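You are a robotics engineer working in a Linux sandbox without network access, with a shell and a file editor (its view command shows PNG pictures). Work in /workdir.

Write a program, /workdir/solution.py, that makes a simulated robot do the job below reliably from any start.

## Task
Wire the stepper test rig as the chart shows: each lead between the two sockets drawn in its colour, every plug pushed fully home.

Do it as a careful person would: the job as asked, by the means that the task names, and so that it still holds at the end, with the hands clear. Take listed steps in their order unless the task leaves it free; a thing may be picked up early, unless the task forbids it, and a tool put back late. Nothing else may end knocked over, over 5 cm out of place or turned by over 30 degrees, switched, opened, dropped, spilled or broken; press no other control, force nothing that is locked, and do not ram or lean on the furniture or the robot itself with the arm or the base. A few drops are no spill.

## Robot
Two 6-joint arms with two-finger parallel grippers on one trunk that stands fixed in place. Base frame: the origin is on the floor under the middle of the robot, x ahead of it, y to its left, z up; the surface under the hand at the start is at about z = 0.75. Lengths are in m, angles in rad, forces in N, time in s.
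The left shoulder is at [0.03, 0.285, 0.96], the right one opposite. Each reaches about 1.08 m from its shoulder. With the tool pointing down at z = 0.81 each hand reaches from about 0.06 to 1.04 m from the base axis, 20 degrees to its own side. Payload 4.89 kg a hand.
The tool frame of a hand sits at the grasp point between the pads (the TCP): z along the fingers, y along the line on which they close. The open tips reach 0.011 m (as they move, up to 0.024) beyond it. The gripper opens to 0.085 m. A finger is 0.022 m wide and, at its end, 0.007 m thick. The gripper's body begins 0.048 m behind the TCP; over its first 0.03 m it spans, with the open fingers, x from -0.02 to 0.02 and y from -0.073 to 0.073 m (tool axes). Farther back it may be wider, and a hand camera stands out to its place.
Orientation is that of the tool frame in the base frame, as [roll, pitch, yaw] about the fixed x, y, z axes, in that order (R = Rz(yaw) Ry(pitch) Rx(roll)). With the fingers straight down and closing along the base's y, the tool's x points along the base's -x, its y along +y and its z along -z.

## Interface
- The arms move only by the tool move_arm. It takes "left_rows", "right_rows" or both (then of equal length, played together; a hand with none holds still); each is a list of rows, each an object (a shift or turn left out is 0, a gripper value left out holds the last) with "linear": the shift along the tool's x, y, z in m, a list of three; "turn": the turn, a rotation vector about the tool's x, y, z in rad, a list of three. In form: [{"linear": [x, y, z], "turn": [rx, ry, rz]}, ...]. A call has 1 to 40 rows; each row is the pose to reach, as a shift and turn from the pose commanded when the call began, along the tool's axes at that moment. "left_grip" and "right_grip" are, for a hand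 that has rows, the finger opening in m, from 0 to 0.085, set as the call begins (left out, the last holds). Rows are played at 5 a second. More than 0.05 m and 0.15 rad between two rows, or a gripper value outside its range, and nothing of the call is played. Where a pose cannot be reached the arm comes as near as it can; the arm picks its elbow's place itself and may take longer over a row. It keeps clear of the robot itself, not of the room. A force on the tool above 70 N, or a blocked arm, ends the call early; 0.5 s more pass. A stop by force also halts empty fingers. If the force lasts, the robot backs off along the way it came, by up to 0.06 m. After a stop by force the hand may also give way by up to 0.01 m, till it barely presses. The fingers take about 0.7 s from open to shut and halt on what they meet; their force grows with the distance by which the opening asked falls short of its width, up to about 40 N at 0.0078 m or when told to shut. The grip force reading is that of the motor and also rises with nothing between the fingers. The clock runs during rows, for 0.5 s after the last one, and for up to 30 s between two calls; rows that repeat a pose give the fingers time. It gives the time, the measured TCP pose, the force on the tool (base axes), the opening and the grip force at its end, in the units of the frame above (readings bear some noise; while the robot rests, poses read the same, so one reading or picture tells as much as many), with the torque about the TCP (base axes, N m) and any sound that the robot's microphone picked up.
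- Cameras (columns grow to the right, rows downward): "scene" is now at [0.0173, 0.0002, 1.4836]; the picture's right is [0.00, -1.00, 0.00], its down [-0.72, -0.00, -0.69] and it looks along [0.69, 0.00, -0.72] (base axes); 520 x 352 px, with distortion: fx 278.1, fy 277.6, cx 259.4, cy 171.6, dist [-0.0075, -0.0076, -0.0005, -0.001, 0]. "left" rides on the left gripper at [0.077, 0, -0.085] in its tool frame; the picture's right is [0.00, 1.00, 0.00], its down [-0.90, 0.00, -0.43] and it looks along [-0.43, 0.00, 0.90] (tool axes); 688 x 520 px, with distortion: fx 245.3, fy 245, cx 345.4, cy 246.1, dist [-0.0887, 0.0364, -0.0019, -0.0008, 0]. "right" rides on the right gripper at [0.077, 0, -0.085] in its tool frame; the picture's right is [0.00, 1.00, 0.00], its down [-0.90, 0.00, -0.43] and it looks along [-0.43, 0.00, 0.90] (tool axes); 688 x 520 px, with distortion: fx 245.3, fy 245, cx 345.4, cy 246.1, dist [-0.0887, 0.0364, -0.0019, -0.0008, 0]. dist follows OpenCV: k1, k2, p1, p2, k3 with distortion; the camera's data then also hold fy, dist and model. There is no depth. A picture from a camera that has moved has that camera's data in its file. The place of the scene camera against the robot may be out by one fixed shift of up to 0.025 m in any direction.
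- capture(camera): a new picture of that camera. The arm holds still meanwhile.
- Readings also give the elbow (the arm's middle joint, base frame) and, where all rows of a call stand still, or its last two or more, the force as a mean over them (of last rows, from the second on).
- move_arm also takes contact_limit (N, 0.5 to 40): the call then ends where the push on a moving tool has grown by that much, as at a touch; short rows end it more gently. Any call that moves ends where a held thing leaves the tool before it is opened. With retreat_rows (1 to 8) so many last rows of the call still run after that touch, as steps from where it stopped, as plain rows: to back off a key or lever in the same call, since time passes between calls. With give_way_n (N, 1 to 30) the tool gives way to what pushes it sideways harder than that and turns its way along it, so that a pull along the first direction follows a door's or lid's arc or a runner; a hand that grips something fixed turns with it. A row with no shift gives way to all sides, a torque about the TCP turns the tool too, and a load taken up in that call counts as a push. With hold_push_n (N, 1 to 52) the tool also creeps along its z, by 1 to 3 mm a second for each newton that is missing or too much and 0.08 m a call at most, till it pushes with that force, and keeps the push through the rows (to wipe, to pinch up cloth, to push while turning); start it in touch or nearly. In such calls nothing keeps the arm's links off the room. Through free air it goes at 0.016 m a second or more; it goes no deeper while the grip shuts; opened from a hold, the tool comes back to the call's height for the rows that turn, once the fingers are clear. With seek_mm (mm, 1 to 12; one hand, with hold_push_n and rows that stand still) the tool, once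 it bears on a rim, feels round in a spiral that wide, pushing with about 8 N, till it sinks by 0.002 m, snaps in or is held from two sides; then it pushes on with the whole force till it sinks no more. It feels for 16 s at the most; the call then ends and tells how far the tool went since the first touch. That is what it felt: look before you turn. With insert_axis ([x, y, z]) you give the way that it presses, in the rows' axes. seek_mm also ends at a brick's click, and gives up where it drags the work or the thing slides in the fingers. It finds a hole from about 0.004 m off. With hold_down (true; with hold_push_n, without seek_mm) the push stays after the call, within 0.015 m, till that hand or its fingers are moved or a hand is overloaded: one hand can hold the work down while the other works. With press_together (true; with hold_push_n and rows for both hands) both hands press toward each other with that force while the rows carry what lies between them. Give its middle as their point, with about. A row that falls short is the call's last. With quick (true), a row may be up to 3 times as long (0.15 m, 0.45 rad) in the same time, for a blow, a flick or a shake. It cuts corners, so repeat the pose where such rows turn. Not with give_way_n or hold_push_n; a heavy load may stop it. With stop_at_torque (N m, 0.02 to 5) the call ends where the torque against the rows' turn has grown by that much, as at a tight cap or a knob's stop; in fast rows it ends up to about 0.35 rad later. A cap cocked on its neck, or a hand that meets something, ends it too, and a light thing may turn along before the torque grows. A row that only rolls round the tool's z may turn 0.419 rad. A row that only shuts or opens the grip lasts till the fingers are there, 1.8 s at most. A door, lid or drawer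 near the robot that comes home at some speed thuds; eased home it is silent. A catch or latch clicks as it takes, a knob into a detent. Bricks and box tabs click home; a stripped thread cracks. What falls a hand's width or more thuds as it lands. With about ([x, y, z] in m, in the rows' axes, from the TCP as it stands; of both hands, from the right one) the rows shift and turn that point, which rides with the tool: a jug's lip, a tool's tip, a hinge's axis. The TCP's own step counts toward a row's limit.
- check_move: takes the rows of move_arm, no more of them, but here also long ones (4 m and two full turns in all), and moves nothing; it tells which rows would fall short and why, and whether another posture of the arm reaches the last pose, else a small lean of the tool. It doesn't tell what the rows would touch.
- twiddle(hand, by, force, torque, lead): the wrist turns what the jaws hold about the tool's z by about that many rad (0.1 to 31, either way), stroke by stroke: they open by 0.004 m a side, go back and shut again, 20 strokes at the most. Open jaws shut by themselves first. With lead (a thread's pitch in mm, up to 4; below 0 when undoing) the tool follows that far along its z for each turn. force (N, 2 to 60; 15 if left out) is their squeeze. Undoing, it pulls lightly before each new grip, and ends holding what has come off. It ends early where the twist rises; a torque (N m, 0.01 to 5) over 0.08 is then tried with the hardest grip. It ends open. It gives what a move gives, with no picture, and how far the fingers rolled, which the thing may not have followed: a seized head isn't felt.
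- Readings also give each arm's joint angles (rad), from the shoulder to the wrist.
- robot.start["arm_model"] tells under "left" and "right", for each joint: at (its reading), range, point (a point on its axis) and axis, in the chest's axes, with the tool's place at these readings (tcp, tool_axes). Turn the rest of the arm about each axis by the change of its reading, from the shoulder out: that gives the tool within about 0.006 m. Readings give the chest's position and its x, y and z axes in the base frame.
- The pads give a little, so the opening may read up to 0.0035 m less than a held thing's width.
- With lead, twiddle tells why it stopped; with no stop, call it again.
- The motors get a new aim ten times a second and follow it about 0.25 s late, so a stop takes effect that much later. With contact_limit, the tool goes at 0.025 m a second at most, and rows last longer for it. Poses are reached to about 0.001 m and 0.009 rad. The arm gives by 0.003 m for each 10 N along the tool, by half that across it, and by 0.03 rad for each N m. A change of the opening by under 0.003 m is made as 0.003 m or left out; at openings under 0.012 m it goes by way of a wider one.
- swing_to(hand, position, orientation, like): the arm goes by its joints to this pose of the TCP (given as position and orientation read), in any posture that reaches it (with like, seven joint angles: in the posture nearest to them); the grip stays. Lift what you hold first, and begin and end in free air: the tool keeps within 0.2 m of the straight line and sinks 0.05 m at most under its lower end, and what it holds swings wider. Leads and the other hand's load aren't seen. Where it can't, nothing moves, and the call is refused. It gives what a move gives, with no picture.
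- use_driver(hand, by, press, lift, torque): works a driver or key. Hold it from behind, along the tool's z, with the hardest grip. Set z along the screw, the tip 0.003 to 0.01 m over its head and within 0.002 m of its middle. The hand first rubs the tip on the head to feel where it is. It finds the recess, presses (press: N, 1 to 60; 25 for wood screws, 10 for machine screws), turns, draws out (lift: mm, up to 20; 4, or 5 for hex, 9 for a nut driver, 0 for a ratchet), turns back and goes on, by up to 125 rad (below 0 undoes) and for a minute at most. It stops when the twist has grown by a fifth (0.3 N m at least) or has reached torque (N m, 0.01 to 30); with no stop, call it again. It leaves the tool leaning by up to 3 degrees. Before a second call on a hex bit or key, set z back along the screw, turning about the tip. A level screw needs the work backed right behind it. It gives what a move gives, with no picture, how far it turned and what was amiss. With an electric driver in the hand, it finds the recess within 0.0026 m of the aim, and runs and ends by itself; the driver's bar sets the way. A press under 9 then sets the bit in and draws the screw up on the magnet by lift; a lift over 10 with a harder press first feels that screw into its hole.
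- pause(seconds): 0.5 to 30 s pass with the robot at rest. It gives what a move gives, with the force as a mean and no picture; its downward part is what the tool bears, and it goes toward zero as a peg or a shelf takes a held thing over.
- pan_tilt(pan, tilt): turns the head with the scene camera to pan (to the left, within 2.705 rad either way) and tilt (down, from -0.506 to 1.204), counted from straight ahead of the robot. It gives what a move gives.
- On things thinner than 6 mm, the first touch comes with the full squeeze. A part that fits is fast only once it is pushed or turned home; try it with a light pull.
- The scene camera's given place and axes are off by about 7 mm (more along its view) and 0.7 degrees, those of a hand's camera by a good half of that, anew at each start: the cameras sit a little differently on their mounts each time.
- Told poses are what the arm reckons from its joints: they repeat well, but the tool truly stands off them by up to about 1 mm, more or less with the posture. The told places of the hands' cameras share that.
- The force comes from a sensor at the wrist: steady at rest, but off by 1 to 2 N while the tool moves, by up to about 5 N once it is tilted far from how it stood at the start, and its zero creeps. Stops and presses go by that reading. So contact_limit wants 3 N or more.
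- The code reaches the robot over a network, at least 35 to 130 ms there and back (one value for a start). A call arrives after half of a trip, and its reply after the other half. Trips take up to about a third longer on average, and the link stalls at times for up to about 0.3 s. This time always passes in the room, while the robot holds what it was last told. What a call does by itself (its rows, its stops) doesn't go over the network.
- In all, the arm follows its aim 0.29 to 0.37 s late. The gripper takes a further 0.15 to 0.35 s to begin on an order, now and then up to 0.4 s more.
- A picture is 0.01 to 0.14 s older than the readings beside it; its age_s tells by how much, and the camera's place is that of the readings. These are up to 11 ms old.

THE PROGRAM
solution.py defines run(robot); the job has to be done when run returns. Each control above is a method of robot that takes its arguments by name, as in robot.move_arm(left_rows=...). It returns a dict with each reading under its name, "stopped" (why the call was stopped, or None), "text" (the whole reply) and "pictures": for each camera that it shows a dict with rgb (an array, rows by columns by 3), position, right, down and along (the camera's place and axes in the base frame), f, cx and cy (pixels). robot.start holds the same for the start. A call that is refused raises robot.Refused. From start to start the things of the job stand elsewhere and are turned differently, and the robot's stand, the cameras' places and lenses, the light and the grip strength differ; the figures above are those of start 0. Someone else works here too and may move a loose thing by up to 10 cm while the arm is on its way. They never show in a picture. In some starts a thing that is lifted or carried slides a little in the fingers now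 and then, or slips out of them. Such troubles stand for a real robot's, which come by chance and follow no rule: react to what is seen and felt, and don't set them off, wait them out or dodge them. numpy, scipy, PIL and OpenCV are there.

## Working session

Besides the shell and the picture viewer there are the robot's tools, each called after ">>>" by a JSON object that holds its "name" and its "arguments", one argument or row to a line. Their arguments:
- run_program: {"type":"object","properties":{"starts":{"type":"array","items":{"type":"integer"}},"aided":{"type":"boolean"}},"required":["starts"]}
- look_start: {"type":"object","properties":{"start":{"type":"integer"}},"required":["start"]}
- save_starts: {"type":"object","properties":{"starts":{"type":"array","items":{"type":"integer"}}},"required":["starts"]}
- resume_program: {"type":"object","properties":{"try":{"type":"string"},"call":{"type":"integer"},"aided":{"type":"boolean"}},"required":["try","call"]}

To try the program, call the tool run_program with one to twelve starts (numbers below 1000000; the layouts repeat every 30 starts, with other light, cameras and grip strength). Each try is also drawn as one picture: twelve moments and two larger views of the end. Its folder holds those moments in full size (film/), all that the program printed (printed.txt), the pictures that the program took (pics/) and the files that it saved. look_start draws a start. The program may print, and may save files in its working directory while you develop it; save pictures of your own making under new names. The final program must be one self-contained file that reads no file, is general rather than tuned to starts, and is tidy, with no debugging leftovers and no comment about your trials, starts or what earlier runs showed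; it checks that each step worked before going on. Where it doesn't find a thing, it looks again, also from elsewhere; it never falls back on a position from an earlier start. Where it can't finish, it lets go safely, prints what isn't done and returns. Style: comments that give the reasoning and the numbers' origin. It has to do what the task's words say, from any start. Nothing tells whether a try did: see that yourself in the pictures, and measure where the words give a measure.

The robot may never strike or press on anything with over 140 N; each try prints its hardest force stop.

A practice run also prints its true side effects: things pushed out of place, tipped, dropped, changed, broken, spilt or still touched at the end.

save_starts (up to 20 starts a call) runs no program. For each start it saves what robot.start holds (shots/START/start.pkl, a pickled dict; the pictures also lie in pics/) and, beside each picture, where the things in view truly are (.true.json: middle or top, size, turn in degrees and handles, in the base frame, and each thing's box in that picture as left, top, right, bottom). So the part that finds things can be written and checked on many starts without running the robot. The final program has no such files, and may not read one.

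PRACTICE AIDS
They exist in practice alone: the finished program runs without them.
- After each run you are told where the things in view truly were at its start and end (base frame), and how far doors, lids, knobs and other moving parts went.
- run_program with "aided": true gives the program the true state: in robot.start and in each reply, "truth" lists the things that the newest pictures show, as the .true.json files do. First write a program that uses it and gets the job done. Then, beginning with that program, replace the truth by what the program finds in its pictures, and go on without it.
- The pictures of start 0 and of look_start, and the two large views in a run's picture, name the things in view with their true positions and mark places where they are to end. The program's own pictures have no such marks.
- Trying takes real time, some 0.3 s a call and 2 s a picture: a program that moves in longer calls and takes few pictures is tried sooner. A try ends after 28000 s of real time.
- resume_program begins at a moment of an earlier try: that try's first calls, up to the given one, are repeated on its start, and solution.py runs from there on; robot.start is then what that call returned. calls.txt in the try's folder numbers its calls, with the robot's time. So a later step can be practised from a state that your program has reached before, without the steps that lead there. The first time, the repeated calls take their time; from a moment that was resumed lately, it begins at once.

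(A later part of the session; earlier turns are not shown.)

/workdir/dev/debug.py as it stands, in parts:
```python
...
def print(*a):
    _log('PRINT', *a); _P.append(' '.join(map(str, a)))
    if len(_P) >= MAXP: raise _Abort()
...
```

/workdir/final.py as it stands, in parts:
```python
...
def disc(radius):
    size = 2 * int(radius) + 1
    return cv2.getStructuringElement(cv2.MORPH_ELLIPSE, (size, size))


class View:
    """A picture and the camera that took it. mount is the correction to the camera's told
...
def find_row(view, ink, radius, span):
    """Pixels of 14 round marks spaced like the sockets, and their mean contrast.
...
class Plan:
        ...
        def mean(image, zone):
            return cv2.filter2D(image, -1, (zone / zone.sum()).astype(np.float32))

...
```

View /tmp/c.png

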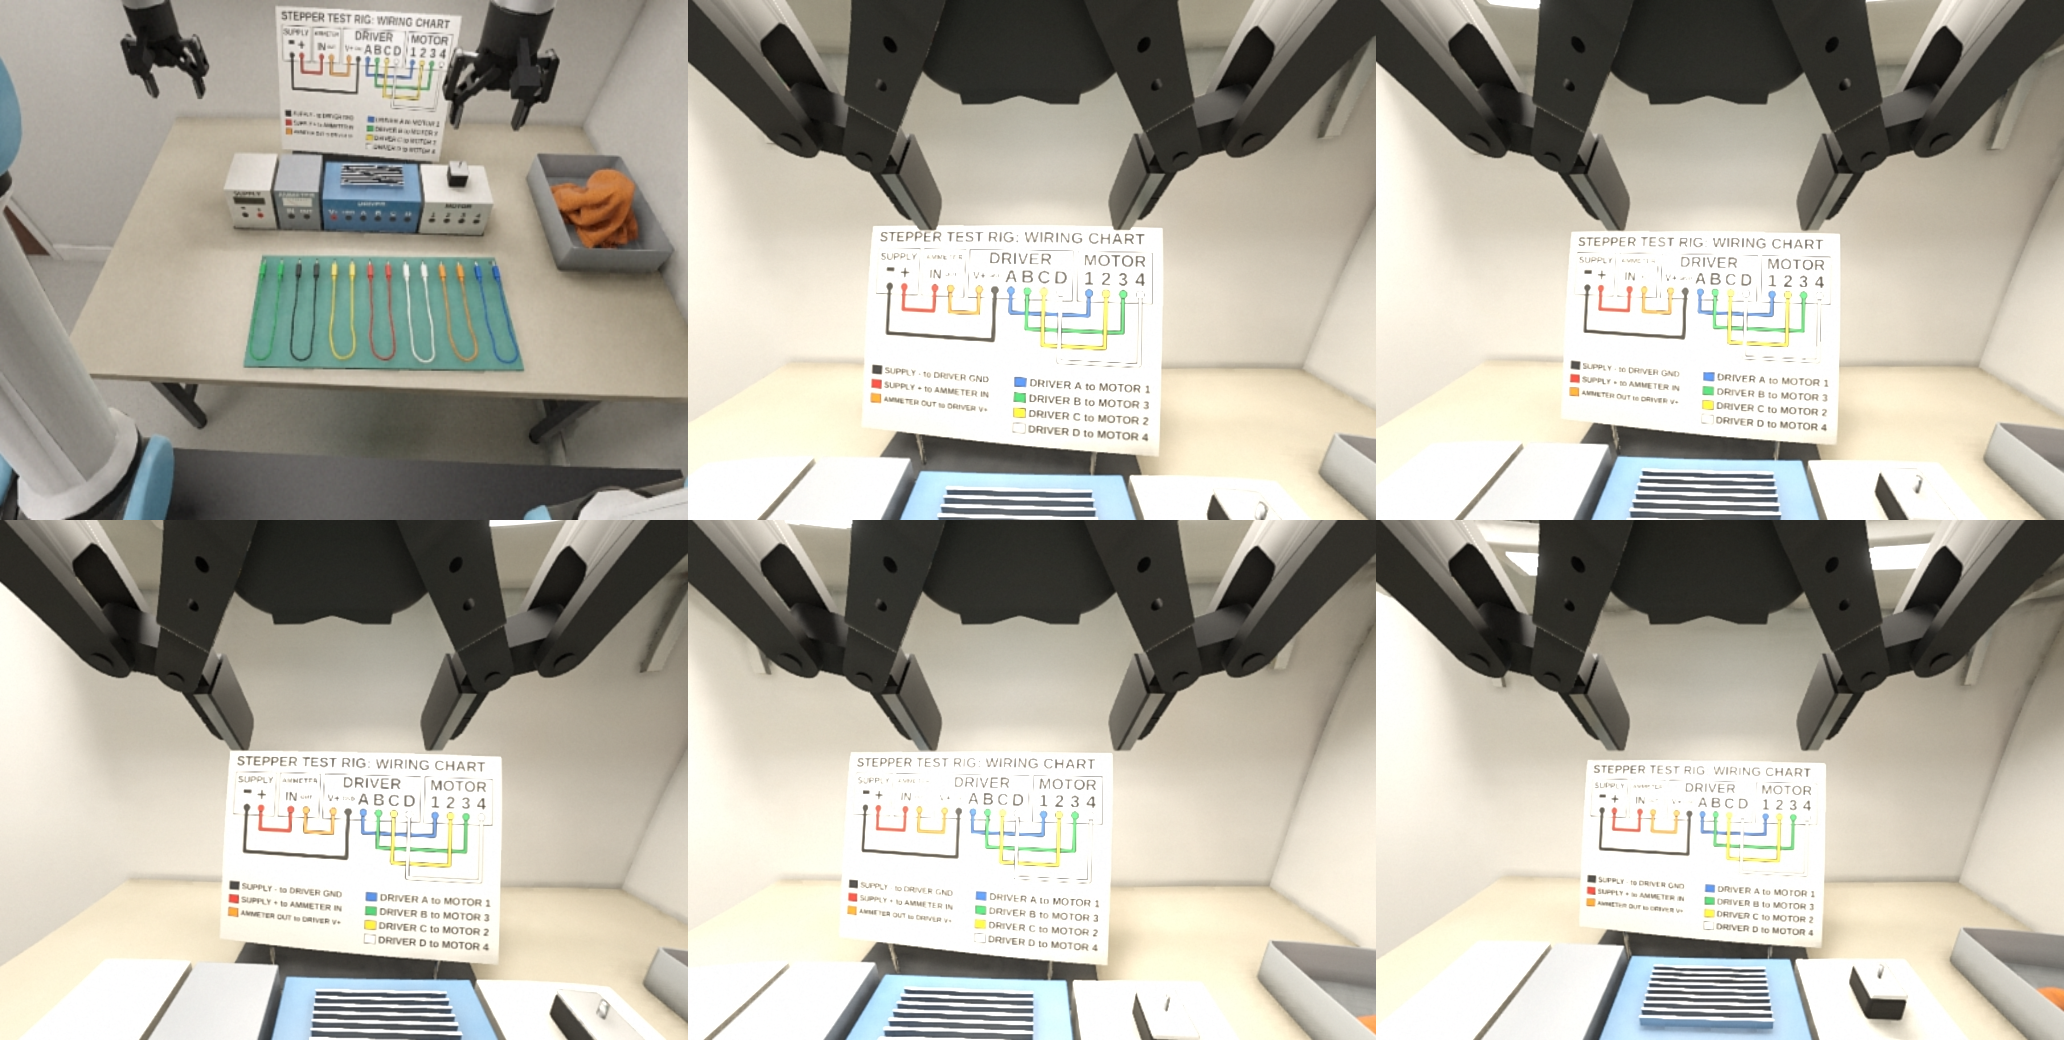

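```bash
cd /workdir; ls dev; cat dev/m.py | head -30; cat > /tmp/ch.py <<'E'
import sys,json,glob,cv2,numpy as np
sys.path.insert(0,'/workdir')
import final as F
def load(p):
    d=json.load(open(p[:-4]+'.json')); d['rgb']=cv2.imread(p)[...,::-1]; return F.View(d)
np.set_printoptions(precision=2,suppress=True,linewidth=200)
for p in sorted(glob.glob('runs/025_start167/pics/*_right.png'))[1:]:
    v=load(p)
    soft = cv2.GaussianBlur(v.rgb, (0, 0), 0.7)
    paper = cv2.blur(cv2.morphologyEx(soft, cv2.MORPH_CLOSE, F.disc(12)), (15, 15))
    tint = soft / np.maximum(paper, 1)
    marks, sc = F.find_row(v, 1 - tint.min(2), 3.5, (170, 420))
    dots = np.array([cv2.getRectSubPix(tint, (3, 3), tuple(mark)).mean((0, 1)) for mark in marks])
    print(p,sc,marks[[0,-1]].ravel()); print(dots.T)
E
python3 /tmp/ch.py
python3 - <<'E'
import glob,cv2,numpy as np
out=[]
for r in sorted(glob.glob('/workdir/runs/*_start*')):
    ps=sorted(glob.glob(r+'/pics/*_right.png'))
    if len(ps)<2 or '/000_' not in ps[0]: continue
    a=cv2.imread(ps[0]); b=cv2.imread(ps[1])
    out.append((round(float(a.mean())),round(float(b.mean())),round(float((b.min(2)>=250).mean()),3),r.split('/')[-1]))
seen=set()
for o in sorted(out):
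    s=o[3].split('start')[1]
    if s in seen: continue
    seen.add(s); print(o,end='; ')
E
```

```text
base.py
build.sh
debug.py
ed.py
endcheck.py
exp.sh
geo.py
ins.py
ins2.py
ins3.py
ins4.py
l.sh
lib.py
m.py
mont.py
mv.sh
t1.py
t10.py
t11.py
t12.py
t13.py
t14.py
t15.py
t16.py
t17.py
t18.py
t19.py
t2.py
t20.py
t21.py
t22.py
t23.py
t24.py
t25.py
t3.py
t4.py
t5.py
t6.py
t7.py
t8.py
t9.py
x_drop.py
x_look.py
x_pin.py
x_reach.py
x_res.py
x_side.py
z.py
exec(open('dev/lib.py').read())
# usage: m.py cols width run:idx,idx run:idx ...
ims=[]
for a in sys.argv[3:]:
    r,idx=a.split(':'); S=load(r)
    ims+=[crop(S[i],f"{r[9:]}#{i} c{S[i]['call']}",int(sys.argv[2])) for i in eval('['+idx+']')]
sheet(ims,int(sys.argv[1]))
runs/025_start167/pics/003_right.png 0.37323073 [485.98 233.85 235.38 225.03]
[[0.46 0.95 0.95 0.99 0.99 0.52 0.56 0.57 1.   1.   0.54 1.   0.53 1.  ]
 [0.44 0.5  0.51 0.9  0.93 0.5  0.76 0.98 1.   1.   0.75 0.99 0.98 1.  ]
 [0.39 0.42 0.43 0.54 0.57 0.46 0.97 0.67 0.67 1.   0.98 0.61 0.63 1.  ]]
runs/025_start167/pics/006_right.png 0.36907482 [476.11 231.68 243.97 223.66]
[[0.45 0.94 0.95 0.99 0.99 0.53 0.55 0.57 1.   1.   0.54 1.   0.53 1.  ]
 [0.43 0.5  0.51 0.9  0.92 0.51 0.75 0.98 1.   1.   0.74 1.   0.98 1.  ]
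 [0.39 0.42 0.43 0.54 0.58 0.46 0.96 0.67 0.66 1.   0.97 0.62 0.63 1.  ]]
runs/025_start167/pics/008_right.png 0.37902188 [440.22 232.71 205.95 222.72]
[[0.43 0.93 0.94 0.98 0.99 0.49 0.52 0.55 0.99 1.   0.51 1.   0.51 1.  ]
 [0.41 0.47 0.48 0.84 0.86 0.47 0.7  0.96 0.99 1.   0.69 0.99 0.91 1.  ]
 [0.37 0.4  0.42 0.51 0.54 0.43 0.94 0.63 0.64 0.99 0.94 0.58 0.59 0.99]]
runs/025_start167/pics/010_right.png 0.3625367 [509.72 231.77 283.87 223.52]
[[0.48 0.93 0.94 0.99 0.99 0.55 0.58 0.59 1.   1.   0.56 1.   0.55 1.  ]
 [0.47 0.51 0.54 0.92 0.95 0.53 0.77 0.98 1.   1.   0.77 1.   0.98 1.  ]
 [0.43 0.44 0.46 0.57 0.59 0.49 0.96 0.69 0.69 1.   0.98 0.64 0.65 1.  ]]
runs/025_start167/pics/012_right.png 0.35895854 [461.55 229.71 256.79 221.64]
[[0.48 0.92 0.93 0.98 0.98 0.51 0.56 0.58 0.99 1.   0.54 1.   0.54 1.  ]
 [0.46 0.51 0.52 0.87 0.89 0.49 0.72 0.95 0.99 1.   0.72 0.99 0.94 1.  ]
 [0.43 0.45 0.46 0.56 0.57 0.45 0.94 0.66 0.66 1.   0.95 0.61 0.62 0.99]]
(62, 71, 0.0, '007_start17'); (85, 98, 0.0, '019_start104'); (87, 101, 0.0, '024_start127'); (92, 100, 0.0, '012_start32'); (94, 116, 0.0, '013_start69'); (96, 116, 0.001, '012_start47'); (98, 104, 0.0, '019_start109'); (99, 111, 0.0, '025_start153'); (100, 113, 0.0, '013_start66'); (100, 120, 0.002, '012_start43'); (102, 117, 0.001, '008_start4'); (102, 124, 0.0, '024_start121'); (102, 128, 0.0, '024_start142'); (103, 105, 0.0, '007_start24'); (103, 114, 0.0, '013_start75'); (104, 77, 0.0, '004_start0'); (104, 116, 0.0, '024_start129'); (104, 118, 0.0, '018_start89'); (105, 109, 0.0, '018_start86'); (105, 117, 0.0, '013_start70'); (105, 131, 0.006, '025_start155'); (106, 134, 0.003, '019_start101'); (107, 108, 0.0, '013_start67'); (107, 115, 0.0, '012_start41'); (107, 127, 0.0, '018_start87'); (108, 115, 0.0, '007_start13');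 (108, 122, 0.0, '019_start93'); (108, 124, 0.0, '024_start149'); (108, 125, 0.0, '013_start71'); (108, 138, 0.015, '025_start161'); (109, 127, 0.0, '019_start99'); (110, 113, 0.0, '007_start20'); (110, 117, 0.0, '012_start35'); (111, 131, 0.0, '024_start138'); (112, 113, 0.0, '019_start90'); (112, 117, 0.0, '024_start132'); (112, 119, 0.0, '013_start78'); (112, 124, 0.0, '024_start136'); (112, 131, 0.001, '013_start72'); (113, 119, 0.0, '012_start54'); (113, 132, 0.002, '013_start76'); (114, 125, 0.0, '012_start50'); (114, 130, 0.0, '007_start2'); (115, 119, 0.0, '013_start60'); (115, 137, 0.0, '009_start6'); (116, 118, 0.0, '013_start68'); (116, 126, 0.0, '024_start120'); (117, 114, 0.0, '017_start33'); (117, 129, 0.0, '025_start158'); (117, 131, 0.007, '008_start3'); (118, 124, 0.0, '019_start107'); (118, 131, 0.0, '025_start152'); (118, 142, 0.005, '024_start134'); (119, 144, 0.032, '025_start154'); (120, 114, 0.0, '008_start1'); (120, 117, 0.0, '012_start52'); (120, 136, 0.007, '019_start114'); (121, 118, 0.0, '024_start130'); (121, 119, 0.0, '009_start5'); (122, 112, 0.0, '012_start34'); (122, 132, 0.005, '012_start49'); (123, 134, 0.0, '025_start176'); (123, 140, 0.003, '018_start83'); (126, 127, 0.0, '025_start173'); (126, 131, 0.0, '007_start8'); (127, 133, 0.0, '025_start156'); (128, 142, 0.033, '018_start85'); (128, 143, 0.004, '018_start81'); (129, 133, 0.0, '018_start88'); (129, 135, 0.002, '025_start163'); (131, 137, 0.002, '024_start135'); (131, 148, 0.014, '025_start169'); (131, 149, 0.022, '012_start31'); (132, 133, 0.0, '019_start112'); (132, 142, 0.008, '013_start74'); (133, 155, 0.043, '019_start95'); (167, 177, 0.177, '025_start167'); 
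```

>>> {"name": "save_starts", "arguments": {
  "starts": [200,201,202,203,204,205,206,207,208,209,210,211,212,213,214,215,216,217,218,219]
}}

```text
shots/200: start.pkl, pics/000_scene.true.json, pics/000_right.true.json, pics/000_left.true.json
shots/201: start.pkl, pics/000_scene.true.json, pics/000_right.true.json, pics/000_left.true.json
shots/202: start.pkl, pics/000_scene.true.json, pics/000_right.true.json, pics/000_left.true.json
shots/203: start.pkl, pics/000_scene.true.json, pics/000_right.true.json, pics/000_left.true.json
shots/204: start.pkl, pics/000_scene.true.json, pics/000_right.true.json, pics/000_left.true.json
shots/205: start.pkl, pics/000_scene.true.json, pics/000_right.true.json, pics/000_left.true.json
shots/206: start.pkl, pics/000_scene.true.json, pics/000_right.true.json, pics/000_left.true.json
shots/207: start.pkl, pics/000_scene.true.json, pics/000_right.true.json, pics/000_left.true.json
shots/208: start.pkl, pics/000_scene.true.json, pics/000_right.true.json, pics/000_left.true.json
shots/209: start.pkl, pics/000_scene.true.json, pics/000_right.true.json, pics/000_left.true.json
shots/210: start.pkl, pics/000_scene.true.json, pics/000_right.true.json, pics/000_left.true.json
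shots/211: start.pkl, pics/000_scene.true.json, pics/000_right.true.json, pics/000_left.true.json
shots/212: start.pkl, pics/000_scene.true.json, pics/000_right.true.json, pics/000_left.true.json
shots/213: start.pkl, pics/000_scene.true.json, pics/000_right.true.json, pics/000_left.true.json
shots/214: start.pkl, pics/000_scene.true.json, pics/000_right.true.json, pics/000_left.true.json
shots/215: start.pkl, pics/000_scene.true.json, pics/000_right.true.json, pics/000_left.true.json
shots/216: start.pkl, pics/000_scene.true.json, pics/000_right.true.json, pics/000_left.true.json
shots/217: start.pkl, pics/000_scene.true.json, pics/000_right.true.json, pics/000_left.true.json
shots/218: start.pkl, pics/000_scene.true.json, pics/000_right.true.json, pics/000_left.true.json
shots/219: start.pkl, pics/000_scene.true.json, pics/000_right.true.json, pics/000_left.true.json
```

```bash
cd /workdir; cat > dev/expo.py <<'E'
import glob,cv2,numpy as np,sys
lo=int(sys.argv[1]) if len(sys.argv)>1 else 0
out=[]
for r in glob.glob('/workdir/shots/*'):
    n=int(r.split('/')[-1])
    if n<lo: continue
    m=[]
    for c in ('right','left','scene'):
        a=cv2.imread(glob.glob(r+f'/pics/*{c}.png')[0]); m.append(round(float(a.mean())))
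        if c=='right':
            f=a.astype(np.float32); g=f.mean(2)
            noise=float(np.median(abs(g-cv2.GaussianBlur(g,(0,0),1.5))))
            sharp=float(np.percentile(abs(cv2.Sobel(cv2.GaussianBlur(g,(0,0),.5),cv2.CV_32F,1,0)),99.5)/g.mean())
            k=f.reshape(-1,3).mean(0); cast=(round(float(np.log(k[2]/k[1])),2),round(float(np.log(k[0]/k[1])),2))
    out.append((m[0],m[1],m[2],round(noise,1),round(sharp,1),cast,n))
for key,name in ((lambda o:o[0],'right'),(lambda o:o[2],'scene'),(lambda o:o[3],'noise'),(lambda o:o[4],'sharp'),(lambda o:o[5][0]-o[5][1],'cast')):
    s=sorted(out,key=key); print(name,len(s)); print('  low',s[:5]); print('  high',s[-6:])
E
python3 dev/expo.py
```

```text
right 50
  low [(62, 134, 121, 0.6, 2.4, (0.06, -0.12), 17), (78, 123, 129, 1.7, 3.6, (0.02, -0.08), 211), (92, 131, 111, 0.7, 3.0, (-0.03, -0.08), 205), (94, 129, 130, 0.9, 2.9, (0.02, -0.1), 203), (96, 112, 124, 0.9, 3.3, (-0.05, -0.07), 21)]
  high [(132, 140, 143, 1.5, 2.3, (0.02, -0.07), 25), (132, 129, 149, 0.6, 2.5, (0.02, -0.11), 10), (135, 140, 150, 1.1, 2.4, (-0.07, -0.01), 218), (136, 118, 130, 1.0, 2.5, (-0.03, -0.13), 209), (137, 125, 120, 0.6, 1.9, (-0.01, -0.06), 215), (147, 122, 152, 0.6, 2.5, (0.02, -0.09), 22)]
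scene 50
  low [(104, 115, 107, 1.2, 3.0, (-0.04, -0.04), 217), (103, 113, 108, 1.3, 2.5, (-0.04, -0.11), 24), (119, 143, 109, 1.7, 2.7, (-0.01, -0.07), 9), (92, 131, 111, 0.7, 3.0, (-0.03, -0.08), 205), (102, 103, 111, 0.7, 3.4, (-0.0, -0.1), 4)]
  high [(119, 145, 150, 0.7, 2.5, (-0.04, -0.05), 15), (115, 136, 152, 0.8, 2.5, (-0.07, -0.05), 6), (147, 122, 152, 0.6, 2.5, (0.02, -0.09), 22), (121, 125, 158, 1.5, 2.2, (-0.02, -0.09), 212), (126, 133, 158, 1.8, 2.7, (0.02, -0.06), 8), (123, 130, 168, 0.9, 3.0, (-0.02, -0.05), 219)]
noise 50
  low [(62, 134, 121, 0.6, 2.4, (0.06, -0.12), 17), (105, 101, 116, 0.6, 2.9, (-0.0, -0.05), 200), (137, 125, 120, 0.6, 1.9, (-0.01, -0.06), 215), (147, 122, 152, 0.6, 2.5, (0.02, -0.09), 22), (132, 129, 149, 0.6, 2.5, (0.02, -0.11), 10)]
  high [(110, 104, 122, 1.6, 2.6, (0.01, -0.06), 16), (119, 143, 109, 1.7, 2.7, (-0.01, -0.07), 9), (78, 123, 129, 1.7, 3.6, (0.02, -0.08), 211), (115, 133, 133, 1.7, 2.2, (0.02, -0.1), 7), (126, 133, 158, 1.8, 2.7, (0.02, -0.06), 8), (115, 112, 128, 1.8, 2.8, (0.0, -0.1), 206)]
sharp 50
  low [(137, 125, 120, 0.6, 1.9, (-0.01, -0.06), 215), (121, 125, 158, 1.5, 2.2, (-0.02, -0.09), 212), (120, 127, 145, 0.7, 2.2, (-0.02, -0.08), 210), (115, 133, 133, 1.7, 2.2, (0.02, -0.1), 7), (114, 111, 149, 0.9, 2.3, (-0.03, -0.06), 213)]
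  high [(103, 118, 112, 0.8, 3.0, (-0.04, -0.07), 216), (106, 124, 118, 1.6, 3.2, (-0.05, -0.06), 27), (96, 112, 124, 0.9, 3.3, (-0.05, -0.07), 21), (102, 103, 111, 0.7, 3.4, (-0.0, -0.1), 4), (78, 123, 129, 1.7, 3.6, (0.02, -0.08), 211), (108, 114, 112, 1.2, 3.7, (-0.01, -0.09), 13)]
cast 50
  low [(135, 140, 150, 1.1, 2.4, (-0.07, -0.01), 218), (120, 145, 121, 0.6, 2.9, (-0.09, -0.04), 1), (103, 97, 121, 1.0, 2.6, (-0.05, -0.02), 19), (115, 136, 152, 0.8, 2.5, (-0.07, -0.05), 6), (104, 115, 107, 1.2, 3.0, (-0.04, -0.04), 217)]
  high [(113, 146, 136, 0.8, 2.9, (0.03, -0.1), 26), (132, 129, 149, 0.6, 2.5, (0.02, -0.11), 10), (110, 118, 121, 0.8, 2.8, (0.02, -0.12), 20), (62, 134, 121, 0.6, 2.4, (0.06, -0.12), 17), (114, 134, 127, 0.8, 2.4, (0.07, -0.11), 2), (121, 134, 118, 1.0, 2.8, (0.05, -0.15), 5)]
```

>>> {"name": "save_starts", "arguments": {
  "starts": [220,221,222,223,224,225,226,227,228,229,230,231,232,233,234,235,236,237,238,239]
}}

```text
shots/220: start.pkl, pics/000_scene.true.json, pics/000_right.true.json, pics/000_left.true.json
shots/221: start.pkl, pics/000_scene.true.json, pics/000_right.true.json, pics/000_left.true.json
shots/222: start.pkl, pics/000_scene.true.json, pics/000_right.true.json, pics/000_left.true.json
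shots/223: start.pkl, pics/000_scene.true.json, pics/000_right.true.json, pics/000_left.true.json
shots/224: start.pkl, pics/000_scene.true.json, pics/000_right.true.json, pics/000_left.true.json
shots/225: start.pkl, pics/000_scene.true.json, pics/000_right.true.json, pics/000_left.true.json
shots/226: start.pkl, pics/000_scene.true.json, pics/000_right.true.json, pics/000_left.true.json
shots/227: start.pkl, pics/000_scene.true.json, pics/000_right.true.json, pics/000_left.true.json
shots/228: start.pkl, pics/000_scene.true.json, pics/000_right.true.json, pics/000_left.true.json
shots/229: start.pkl, pics/000_scene.true.json, pics/000_right.true.json, pics/000_left.true.json
shots/230: start.pkl, pics/000_scene.true.json, pics/000_right.true.json, pics/000_left.true.json
shots/231: start.pkl, pics/000_scene.true.json, pics/000_right.true.json, pics/000_left.true.json
shots/232: start.pkl, pics/000_scene.true.json, pics/000_right.true.json, pics/000_left.true.json
shots/233: start.pkl, pics/000_scene.true.json, pics/000_right.true.json, pics/000_left.true.json
shots/234: start.pkl, pics/000_scene.true.json, pics/000_right.true.json, pics/000_left.true.json
shots/235: start.pkl, pics/000_scene.true.json, pics/000_right.true.json, pics/000_left.true.json
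shots/236: start.pkl, pics/000_scene.true.json, pics/000_right.true.json, pics/000_left.true.json
shots/237: start.pkl, pics/000_scene.true.json, pics/000_right.true.json, pics/000_left.true.json
shots/238: start.pkl, pics/000_scene.true.json, pics/000_right.true.json, pics/000_left.true.json
shots/239: start.pkl, pics/000_scene.true.json, pics/000_right.true.json, pics/000_left.true.json
```

>>> {"name": "save_starts", "arguments": {
  "starts": [240,241,242,243,244,245,246,247,248,249,250,251,252,253,254,255,256,257,258,259]
}}

```text
shots/240: start.pkl, pics/000_scene.true.json, pics/000_right.true.json, pics/000_left.true.json
shots/241: start.pkl, pics/000_scene.true.json, pics/000_right.true.json, pics/000_left.true.json
shots/242: start.pkl, pics/000_scene.true.json, pics/000_right.true.json, pics/000_left.true.json
shots/243: start.pkl, pics/000_scene.true.json, pics/000_right.true.json, pics/000_left.true.json
shots/244: start.pkl, pics/000_scene.true.json, pics/000_right.true.json, pics/000_left.true.json
shots/245: start.pkl, pics/000_scene.true.json, pics/000_right.true.json, pics/000_left.true.json
shots/246: start.pkl, pics/000_scene.true.json, pics/000_right.true.json, pics/000_left.true.json
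shots/247: start.pkl, pics/000_scene.true.json, pics/000_right.true.json, pics/000_left.true.json
shots/248: start.pkl, pics/000_scene.true.json, pics/000_right.true.json, pics/000_left.true.json
shots/249: start.pkl, pics/000_scene.true.json, pics/000_right.true.json, pics/000_left.true.json
shots/250: start.pkl, pics/000_scene.true.json, pics/000_right.true.json, pics/000_left.true.json
shots/251: start.pkl, pics/000_scene.true.json, pics/000_right.true.json, pics/000_left.true.json
shots/252: start.pkl, pics/000_scene.true.json, pics/000_right.true.json, pics/000_left.true.json
shots/253: start.pkl, pics/000_scene.true.json, pics/000_right.true.json, pics/000_left.true.json
shots/254: start.pkl, pics/000_scene.true.json, pics/000_right.true.json, pics/000_left.true.json
shots/255: start.pkl, pics/000_scene.true.json, pics/000_right.true.json, pics/000_left.true.json
shots/256: start.pkl, pics/000_scene.true.json, pics/000_right.true.json, pics/000_left.true.json
shots/257: start.pkl, pics/000_scene.true.json, pics/000_right.true.json, pics/000_left.true.json
shots/258: start.pkl, pics/000_scene.true.json, pics/000_right.true.json, pics/000_left.true.json
shots/259: start.pkl, pics/000_scene.true.json, pics/000_right.true.json, pics/000_left.true.json
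```

>>> {"name": "save_starts", "arguments": {
  "starts": [260,261,262,263,264,265,266,267,268,269,270,271,272,273,274,275,276,277,278,279]
}}

```text
shots/260: start.pkl, pics/000_scene.true.json, pics/000_right.true.json, pics/000_left.true.json
shots/261: start.pkl, pics/000_scene.true.json, pics/000_right.true.json, pics/000_left.true.json
shots/262: start.pkl, pics/000_scene.true.json, pics/000_right.true.json, pics/000_left.true.json
shots/263: start.pkl, pics/000_scene.true.json, pics/000_right.true.json, pics/000_left.true.json
shots/264: start.pkl, pics/000_scene.true.json, pics/000_right.true.json, pics/000_left.true.json
shots/265: start.pkl, pics/000_scene.true.json, pics/000_right.true.json, pics/000_left.true.json
shots/266: start.pkl, pics/000_scene.true.json, pics/000_right.true.json, pics/000_left.true.json
shots/267: start.pkl, pics/000_scene.true.json, pics/000_right.true.json, pics/000_left.true.json
shots/268: start.pkl, pics/000_scene.true.json, pics/000_right.true.json, pics/000_left.true.json
shots/269: start.pkl, pics/000_scene.true.json, pics/000_right.true.json, pics/000_left.true.json
shots/270: start.pkl, pics/000_scene.true.json, pics/000_right.true.json, pics/000_left.true.json
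shots/271: start.pkl, pics/000_scene.true.json, pics/000_right.true.json, pics/000_left.true.json
shots/272: start.pkl, pics/000_scene.true.json, pics/000_right.true.json, pics/000_left.true.json
shots/273: start.pkl, pics/000_scene.true.json, pics/000_right.true.json, pics/000_left.true.json
shots/274: start.pkl, pics/000_scene.true.json, pics/000_right.true.json, pics/000_left.true.json
shots/275: start.pkl, pics/000_scene.true.json, pics/000_right.true.json, pics/000_left.true.json
shots/276: start.pkl, pics/000_scene.true.json, pics/000_right.true.json, pics/000_left.true.json
shots/277: start.pkl, pics/000_scene.true.json, pics/000_right.true.json, pics/000_left.true.json
shots/278: start.pkl, pics/000_scene.true.json, pics/000_right.true.json, pics/000_left.true.json
shots/279: start.pkl, pics/000_scene.true.json, pics/000_right.true.json, pics/000_left.true.json
```

>>> {"name": "save_starts", "arguments": {
  "starts": [280,281,282,283,284,285,286,287,288,289,290,291,292,293,294,295,296,297,298,299]
}}

```text
shots/280: start.pkl, pics/000_scene.true.json, pics/000_right.true.json, pics/000_left.true.json
shots/281: start.pkl, pics/000_scene.true.json, pics/000_right.true.json, pics/000_left.true.json
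shots/282: start.pkl, pics/000_scene.true.json, pics/000_right.true.json, pics/000_left.true.json
shots/283: start.pkl, pics/000_scene.true.json, pics/000_right.true.json, pics/000_left.true.json
shots/284: start.pkl, pics/000_scene.true.json, pics/000_right.true.json, pics/000_left.true.json
shots/285: start.pkl, pics/000_scene.true.json, pics/000_right.true.json, pics/000_left.true.json
shots/286: start.pkl, pics/000_scene.true.json, pics/000_right.true.json, pics/000_left.true.json
shots/287: start.pkl, pics/000_scene.true.json, pics/000_right.true.json, pics/000_left.true.json
shots/288: start.pkl, pics/000_scene.true.json, pics/000_right.true.json, pics/000_left.true.json
shots/289: start.pkl, pics/000_scene.true.json, pics/000_right.true.json, pics/000_left.true.json
shots/290: start.pkl, pics/000_scene.true.json, pics/000_right.true.json, pics/000_left.true.json
shots/291: start.pkl, pics/000_scene.true.json, pics/000_right.true.json, pics/000_left.true.json
shots/292: start.pkl, pics/000_scene.true.json, pics/000_right.true.json, pics/000_left.true.json
shots/293: start.pkl, pics/000_scene.true.json, pics/000_right.true.json, pics/000_left.true.json
shots/294: start.pkl, pics/000_scene.true.json, pics/000_right.true.json, pics/000_left.true.json
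shots/295: start.pkl, pics/000_scene.true.json, pics/000_right.true.json, pics/000_left.true.json
shots/296: start.pkl, pics/000_scene.true.json, pics/000_right.true.json, pics/000_left.true.json
shots/297: start.pkl, pics/000_scene.true.json, pics/000_right.true.json, pics/000_left.true.json
shots/298: start.pkl, pics/000_scene.true.json, pics/000_right.true.json, pics/000_left.true.json
shots/299: start.pkl, pics/000_scene.true.json, pics/000_right.true.json, pics/000_left.true.json
```

>>> {"name": "save_starts", "arguments": {
  "starts": [300,301,302,303,304,305,306,307,308,309,310,311,312,313,314,315,316,317,318,319]
}}

```text
shots/300: start.pkl, pics/000_scene.true.json, pics/000_right.true.json, pics/000_left.true.json
shots/301: start.pkl, pics/000_scene.true.json, pics/000_right.true.json, pics/000_left.true.json
shots/302: start.pkl, pics/000_scene.true.json, pics/000_right.true.json, pics/000_left.true.json
shots/303: start.pkl, pics/000_scene.true.json, pics/000_right.true.json, pics/000_left.true.json
shots/304: start.pkl, pics/000_scene.true.json, pics/000_right.true.json, pics/000_left.true.json
shots/305: start.pkl, pics/000_scene.true.json, pics/000_right.true.json, pics/000_left.true.json
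shots/306: start.pkl, pics/000_scene.true.json, pics/000_right.true.json, pics/000_left.true.json
shots/307: start.pkl, pics/000_scene.true.json, pics/000_right.true.json, pics/000_left.true.json
shots/308: start.pkl, pics/000_scene.true.json, pics/000_right.true.json, pics/000_left.true.json
shots/309: start.pkl, pics/000_scene.true.json, pics/000_right.true.json, pics/000_left.true.json
shots/310: start.pkl, pics/000_scene.true.json, pics/000_right.true.json, pics/000_left.true.json
shots/311: start.pkl, pics/000_scene.true.json, pics/000_right.true.json, pics/000_left.true.json
shots/312: start.pkl, pics/000_scene.true.json, pics/000_right.true.json, pics/000_left.true.json
shots/313: start.pkl, pics/000_scene.true.json, pics/000_right.true.json, pics/000_left.true.json
shots/314: start.pkl, pics/000_scene.true.json, pics/000_right.true.json, pics/000_left.true.json
shots/315: start.pkl, pics/000_scene.true.json, pics/000_right.true.json, pics/000_left.true.json
shots/316: start.pkl, pics/000_scene.true.json, pics/000_right.true.json, pics/000_left.true.json
shots/317: start.pkl, pics/000_scene.true.json, pics/000_right.true.json, pics/000_left.true.json
shots/318: start.pkl, pics/000_scene.true.json, pics/000_right.true.json, pics/000_left.true.json
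shots/319: start.pkl, pics/000_scene.true.json, pics/000_right.true.json, pics/000_left.true.json
```

>>> {"name": "save_starts", "arguments": {
  "starts": [320,321,322,323,324,325,326,327,328,329,330,331,332,333,334,335,336,337,338,167]
}}

```text
shots/320: start.pkl, pics/000_scene.true.json, pics/000_right.true.json, pics/000_left.true.json
shots/321: start.pkl, pics/000_scene.true.json, pics/000_right.true.json, pics/000_left.true.json
shots/322: start.pkl, pics/000_scene.true.json, pics/000_right.true.json, pics/000_left.true.json
shots/323: start.pkl, pics/000_scene.true.json, pics/000_right.true.json, pics/000_left.true.json
shots/324: start.pkl, pics/000_scene.true.json, pics/000_right.true.json, pics/000_left.true.json
shots/325: start.pkl, pics/000_scene.true.json, pics/000_right.true.json, pics/000_left.true.json
shots/326: start.pkl, pics/000_scene.true.json, pics/000_right.true.json, pics/000_left.true.json
shots/327: start.pkl, pics/000_scene.true.json, pics/000_right.true.json, pics/000_left.true.json
shots/328: start.pkl, pics/000_scene.true.json, pics/000_right.true.json, pics/000_left.true.json
shots/329: start.pkl, pics/000_scene.true.json, pics/000_right.true.json, pics/000_left.true.json
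shots/330: start.pkl, pics/000_scene.true.json, pics/000_right.true.json, pics/000_left.true.json
shots/331: start.pkl, pics/000_scene.true.json, pics/000_right.true.json, pics/000_left.true.json
shots/332: start.pkl, pics/000_scene.true.json, pics/000_right.true.json, pics/000_left.true.json
shots/333: start.pkl, pics/000_scene.true.json, pics/000_right.true.json, pics/000_left.true.json
shots/334: start.pkl, pics/000_scene.true.json, pics/000_right.true.json, pics/000_left.true.json
shots/335: start.pkl, pics/000_scene.true.json, pics/000_right.true.json, pics/000_left.true.json
shots/336: start.pkl, pics/000_scene.true.json, pics/000_right.true.json, pics/000_left.true.json
shots/337: start.pkl, pics/000_scene.true.json, pics/000_right.true.json, pics/000_left.true.json
shots/338: start.pkl, pics/000_scene.true.json, pics/000_right.true.json, pics/000_left.true.json
shots/167: start.pkl, pics/000_scene.true.json, pics/000_right.true.json, pics/000_left.true.json
```

```bash
cd /workdir; python3 dev/expo.py
```

```text
right 170
  low [(62, 134, 121, 0.6, 2.4, (0.06, -0.12), 17), (78, 123, 129, 1.7, 3.6, (0.02, -0.08), 211), (82, 117, 117, 1.4, 3.6, (-0.01, -0.12), 295), (85, 104, 109, 1.4, 2.9, (-0.05, -0.09), 263), (91, 111, 120, 1.5, 2.1, (0.01, -0.06), 220)]
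  high [(140, 107, 122, 0.7, 3.0, (-0.04, -0.09), 269), (141, 142, 149, 0.9, 2.3, (-0.03, -0.1), 230), (141, 126, 147, 1.3, 2.3, (-0.01, -0.03), 288), (143, 118, 125, 0.7, 2.2, (0.04, -0.11), 251), (147, 122, 152, 0.6, 2.5, (0.02, -0.09), 22), (167, 125, 141, 0.7, 2.3, (-0.01, -0.1), 167)]
scene 170
  low [(122, 117, 80, 1.8, 2.2, (-0.02, -0.08), 290), (99, 109, 101, 0.8, 3.0, (-0.08, -0.03), 232), (107, 94, 106, 0.9, 2.8, (0.01, -0.06), 242), (104, 115, 107, 1.2, 3.0, (-0.04, -0.04), 217), (100, 119, 108, 1.7, 3.2, (-0.07, -0.05), 245)]
  high [(128, 127, 154, 1.0, 2.8, (-0.01, -0.07), 246), (115, 119, 157, 1.7, 2.9, (-0.14, -0.02), 315), (121, 125, 158, 1.5, 2.2, (-0.02, -0.09), 212), (126, 133, 158, 1.8, 2.7, (0.02, -0.06), 8), (123, 130, 168, 0.9, 3.0, (-0.02, -0.05), 219), (133, 130, 174, 0.7, 2.4, (-0.02, -0.05), 298)]
noise 170
  low [(120, 115, 130, 0.5, 2.6, (0.04, -0.1), 256), (116, 122, 140, 0.6, 2.5, (0.04, -0.09), 255), (62, 134, 121, 0.6, 2.4, (0.06, -0.12), 17), (116, 98, 111, 0.6, 2.4, (0.06, -0.1), 278), (108, 121, 134, 0.6, 2.4, (-0.01, -0.08), 272)]
  high [(122, 117, 80, 1.8, 2.2, (-0.02, -0.08), 290), (105, 126, 128, 1.8, 3.0, (-0.06, -0.06), 268), (115, 112, 128, 1.8, 2.8, (0.0, -0.1), 206), (100, 117, 118, 1.8, 2.4, (-0.0, -0.1), 312), (103, 118, 141, 1.9, 2.9, (-0.01, -0.06), 224), (109, 125, 125, 1.9, 2.4, (0.05, -0.11), 241)]
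sharp 170
  low [(137, 125, 120, 0.6, 1.9, (-0.01, -0.06), 215), (127, 140, 131, 1.0, 2.0, (-0.06, -0.08), 317), (113, 104, 148, 0.6, 2.1, (0.02, -0.08), 300), (91, 111, 120, 1.5, 2.1, (0.01, -0.06), 220), (116, 110, 137, 1.4, 2.1, (0.04, -0.1), 302)]
  high [(78, 123, 129, 1.7, 3.6, (0.02, -0.08), 211), (82, 117, 117, 1.4, 3.6, (-0.01, -0.12), 295), (105, 126, 115, 0.8, 3.6, (0.02, -0.13), 259), (106, 137, 120, 1.0, 3.7, (0.04, -0.07), 301), (99, 100, 114, 1.1, 3.7, (-0.02, -0.1), 313), (108, 114, 112, 1.2, 3.7, (-0.01, -0.09), 13)]
cast 170
  low [(115, 119, 157, 1.7, 2.9, (-0.14, -0.02), 315), (114, 140, 140, 1.3, 2.7, (-0.1, -0.01), 287), (135, 140, 150, 1.1, 2.4, (-0.07, -0.01), 218), (99, 109, 101, 0.8, 3.0, (-0.08, -0.03), 232), (120, 145, 121, 0.6, 2.9, (-0.09, -0.04), 1)]
  high [(62, 134, 121, 0.6, 2.4, (0.06, -0.12), 17), (114, 134, 127, 0.8, 2.4, (0.07, -0.11), 2), (102, 97, 122, 0.9, 2.3, (0.07, -0.13), 261), (121, 134, 118, 1.0, 2.8, (0.05, -0.15), 5), (118, 101, 133, 1.5, 2.8, (0.0, -0.21), 338), (109, 113, 127, 0.8, 3.1, (0.07, -0.14), 299)]
```

```bash
cd /workdir; python3 - <<'E'
import cv2,numpy as np
ims=[]
for n in (167,22,17,338,315,211):
    a=cv2.rotate(cv2.imread(f'shots/{n}/pics/000_right.png'),cv2.ROTATE_180)[130:]
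    a=a.copy(); cv2.putText(a,str(n),(5,25),0,0.8,(0,0,255),2); ims.append(a)
cv2.imwrite('/tmp/c.png',np.vstack([np.hstack(ims[:3]),np.hstack(ims[3:6])]))
E
cat dev/lib.py; cat dev/debug.py; cat dev/x_look.py
```

```text
import pickle,glob,sys,time
exec(''.join(open(f).read() for f in sorted(glob.glob('src/p[0-9]*.py'))))
np.set_printoptions(precision=2,suppress=True,linewidth=200)
def load(run,n=0):
    S=[]
    with open(f'runs/{run}/snaps.pk','rb') as f:
        while True:
            try: S.append(pickle.load(f))
            except Exception: break
            if n and len(S)>=n: break
    return S
def bias_of(S): return np.median([np.array(s['position'])-s['p']-s['R']@CAMERA for s in S],0)*[1,1,0]
def rgb(s): return cv2.imdecode(np.frombuffer(s['png'],np.uint8),1)[:,:,::-1]
def view(s): return View(dict(s,rgb=rgb(s)),s['mount'])
def rig_of(s): return Rig(*s['rig'])
def mat_of(s): return Mat(s['mat'][0][:2],s['mat'][1])
COL={'red':(0,0,255),'orange':(0,140,255),'yellow':(0,255,255),'green':(0,200,0),'blue':(255,60,0),'black':(255,0,255),'white':(255,255,255)}
def show(plan):
    a=np.nan_to_num(plan.view.sample(plan.view.rgb,plan.points))[:,:,::-1]
    b=sum(plan.share[n][...,None]*np.array(c) for n,c in COL.items())+30*plan.seen[...,None]
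    return np.clip(np.hstack([a,b]),0,255).astype(np.uint8)
def sheet(ims,cols,out='v/a.png'):
    o=[np.ascontiguousarray(i) for i in ims]; h=max(i.shape[0] for i in o); w=max(i.shape[1] for i in o)
    o=[cv2.copyMakeBorder(i,0,h-i.shape[0],0,w-i.shape[1],0) for i in o]
    while len(o)%cols: o.append(np.zeros_like(o[0]))
    cv2.imwrite(out,np.vstack([np.hstack(o[i:i+cols]) for i in range(0,len(o),cols)]))
def crop(s,tag,w=500,rows=(0,330),gain=True):
    im=rgb(s)[rows[0]:rows[1],:,::-1].astype(np.float32)
    if gain: im=np.clip(im*min(2.2,220/np.percentile(im,99)),0,255)
    im=cv2.resize(im.astype(np.uint8),None,fx=w/im.shape[1],fy=w/im.shape[1],interpolation=cv2.INTER_AREA)
    cv2.putText(im,tag,(4,im.shape[0]-6),0,0.55,(0,255,255),2); return im


# ======================= development wrapper (not part of the final program)
import pickle as _pk, time as _tm, traceback as _tb, builtins as _bi, os as _os
class _Abort(BaseException): pass
MAXP = 25; _P = []; _LOG = open('log.txt', 'w'); _N = [0, 0.0, 0]; _JOB = [None]
def _f(x):
    if isinstance(x, Plug): return f'Plug({_f(x.middle)},{np.degrees(x.yaw):.0f}deg,{x.score:.2f})'
    if isinstance(x, np.ndarray) and x.shape == (3,):
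        r = _JOB[0].rig
        return f'[u{r.aside(x)*1000:.0f} d{r.before(x)*1000:.0f} z{x[2]*1000:.0f}]' if r else str(x.round(4))
    if isinstance(x, (list, tuple)): return '(' + ','.join(map(_f, x)) + ')'
    if isinstance(x, (str, int, np.bool_, float, type(None), set, dict)): return str(x)
    return type(x).__name__
def _log(*a): _LOG.write(f'c{_N[0]} t{_N[1]:.0f} ' + ' '.join(map(str, a)) + '\n'); _LOG.flush()
def print(*a):
    _log('PRINT', *a); _P.append(' '.join(map(str, a)))
    if len(_P) >= MAXP: raise _Abort()
class _Proxy:
    def __init__(s, robot): s.r = robot; s.start = robot.start; s.Refused = robot.Refused
    def __getattr__(s, name):
        fn = getattr(s.r, name)
        def call(**kw):
            r = fn(**kw); _N[0] += 1; _N[1] = r.get('time_s', _N[1]); j = _JOB[0]
            if name == 'capture':
                d = dict(r['pictures'][kw['camera']]); ok, b = cv2.imencode('.png', np.ascontiguousarray(d.pop('rgb')[:, :, ::-1]))
                d.update(png=b.tobytes(), p=j.hand.position, R=j.hand.axes, w=j.hand.width, truth=r.get('truth'), call=_N[0], mount=j.hand.mount,
                         rig=j.rig and (j.rig.middle, j.rig.yaw), mat=j.mat and (j.mat.middle, j.mat.yaw), home=set(j.home))
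                with open('snaps.pk', 'ab') as f: _pk.dump(d, f)
                _log('  pic', _N[2]); _N[2] += 1
            elif 'right_position' in r:
                p = np.array(r['right_position']) + j.hand.bias; F = np.array(r['right_ft_force'])
                pos = f'u{j.rig.aside(p)*1000:.1f} d{j.rig.before(p)*1000:.1f} z{p[2]*1000:.1f}' if j.rig else p.round(4)
                _log('  .', name[:4], len(kw.get('right_rows', [])), {k[:9]: v for k, v in kw.items() if 'rows' not in k and 'axis' not in k} or '', pos, 'F', F.round(1), f"w{r['right_width']*1000:.1f}",
                     f"g{r['right_finger_force']:.0f}", r['stopped'] or '', *re.findall(r'heard:.*', r['text']), *(re.findall(r'(?:seek|note).*', r['text'])))
            return r
        return call
def _wrap(name):
    fn = getattr(Job, name)
    def g(self, *a, **k):
        if name in ('plug_in', 'lay_down', 'wire', 'tug', 'inspect'): _log(name.upper(), _f(a))
        r = fn(self, *a, **k)
        if name == 'pick': _log('pick tilt', round(np.degrees(self.hold.tilt)), np.round(np.array(self.hold[1:]) * 1000, 1))
        elif r is not None: _log(name, _f(a[:1]), '->', _f(r))
        if name == 'survey': _log('rig', self.rig.middle.round(4), np.degrees(self.rig.yaw).round(2), 'mat', self.mat.middle.round(4), np.degrees(self.mat.yaw).round(2), 'mount', (self.hand.mount * 1000).round(1), self.chart)
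        return r
    setattr(Job, name, g)
for _n in 'survey order next_move pick plug_in lay_down wire loose_plugs inspect tug seated'.split():
    if hasattr(Job, _n): _wrap(_n)
_init = Job.__init__
def _i(self, robot): _init(self, robot); _JOB[0] = self
Job.__init__ = _i
_run = run
def run(robot):
    try: _run(_Proxy(robot))
    except _Abort: _JOB[0].let_go(); _JOB[0].overview()
    except Exception: _log(_tb.format_exc()); raise
    _bi.print(f'home {len(_JOB[0].home)} prints {len(_P)}', _P[0][:90] if _P else '')
_pe = pin_error
def pin_error(view, middle, yaw):
    r = _pe(view, middle, yaw); _log('PIN', _N[2] - 1, 'x', 0, 0, *middle, 'root %.1f tip %.1f len %.1f' % (r[0] * 1000, r[1] * 1000, (r[1] - r[0]) * 1000)); return r
_enter = Job.enter
def _e(self):
    p, R = self.hand.position, self.hand.axes
    self.pin_is_true()
    self.hand.travel((p - 0.004 * self.rig.inward, R)); self.hand.travel((p, R))
    self.unloaded = self.hand.force
    _log('ENTER')
    return _enter(self)
Job.enter = _e
```

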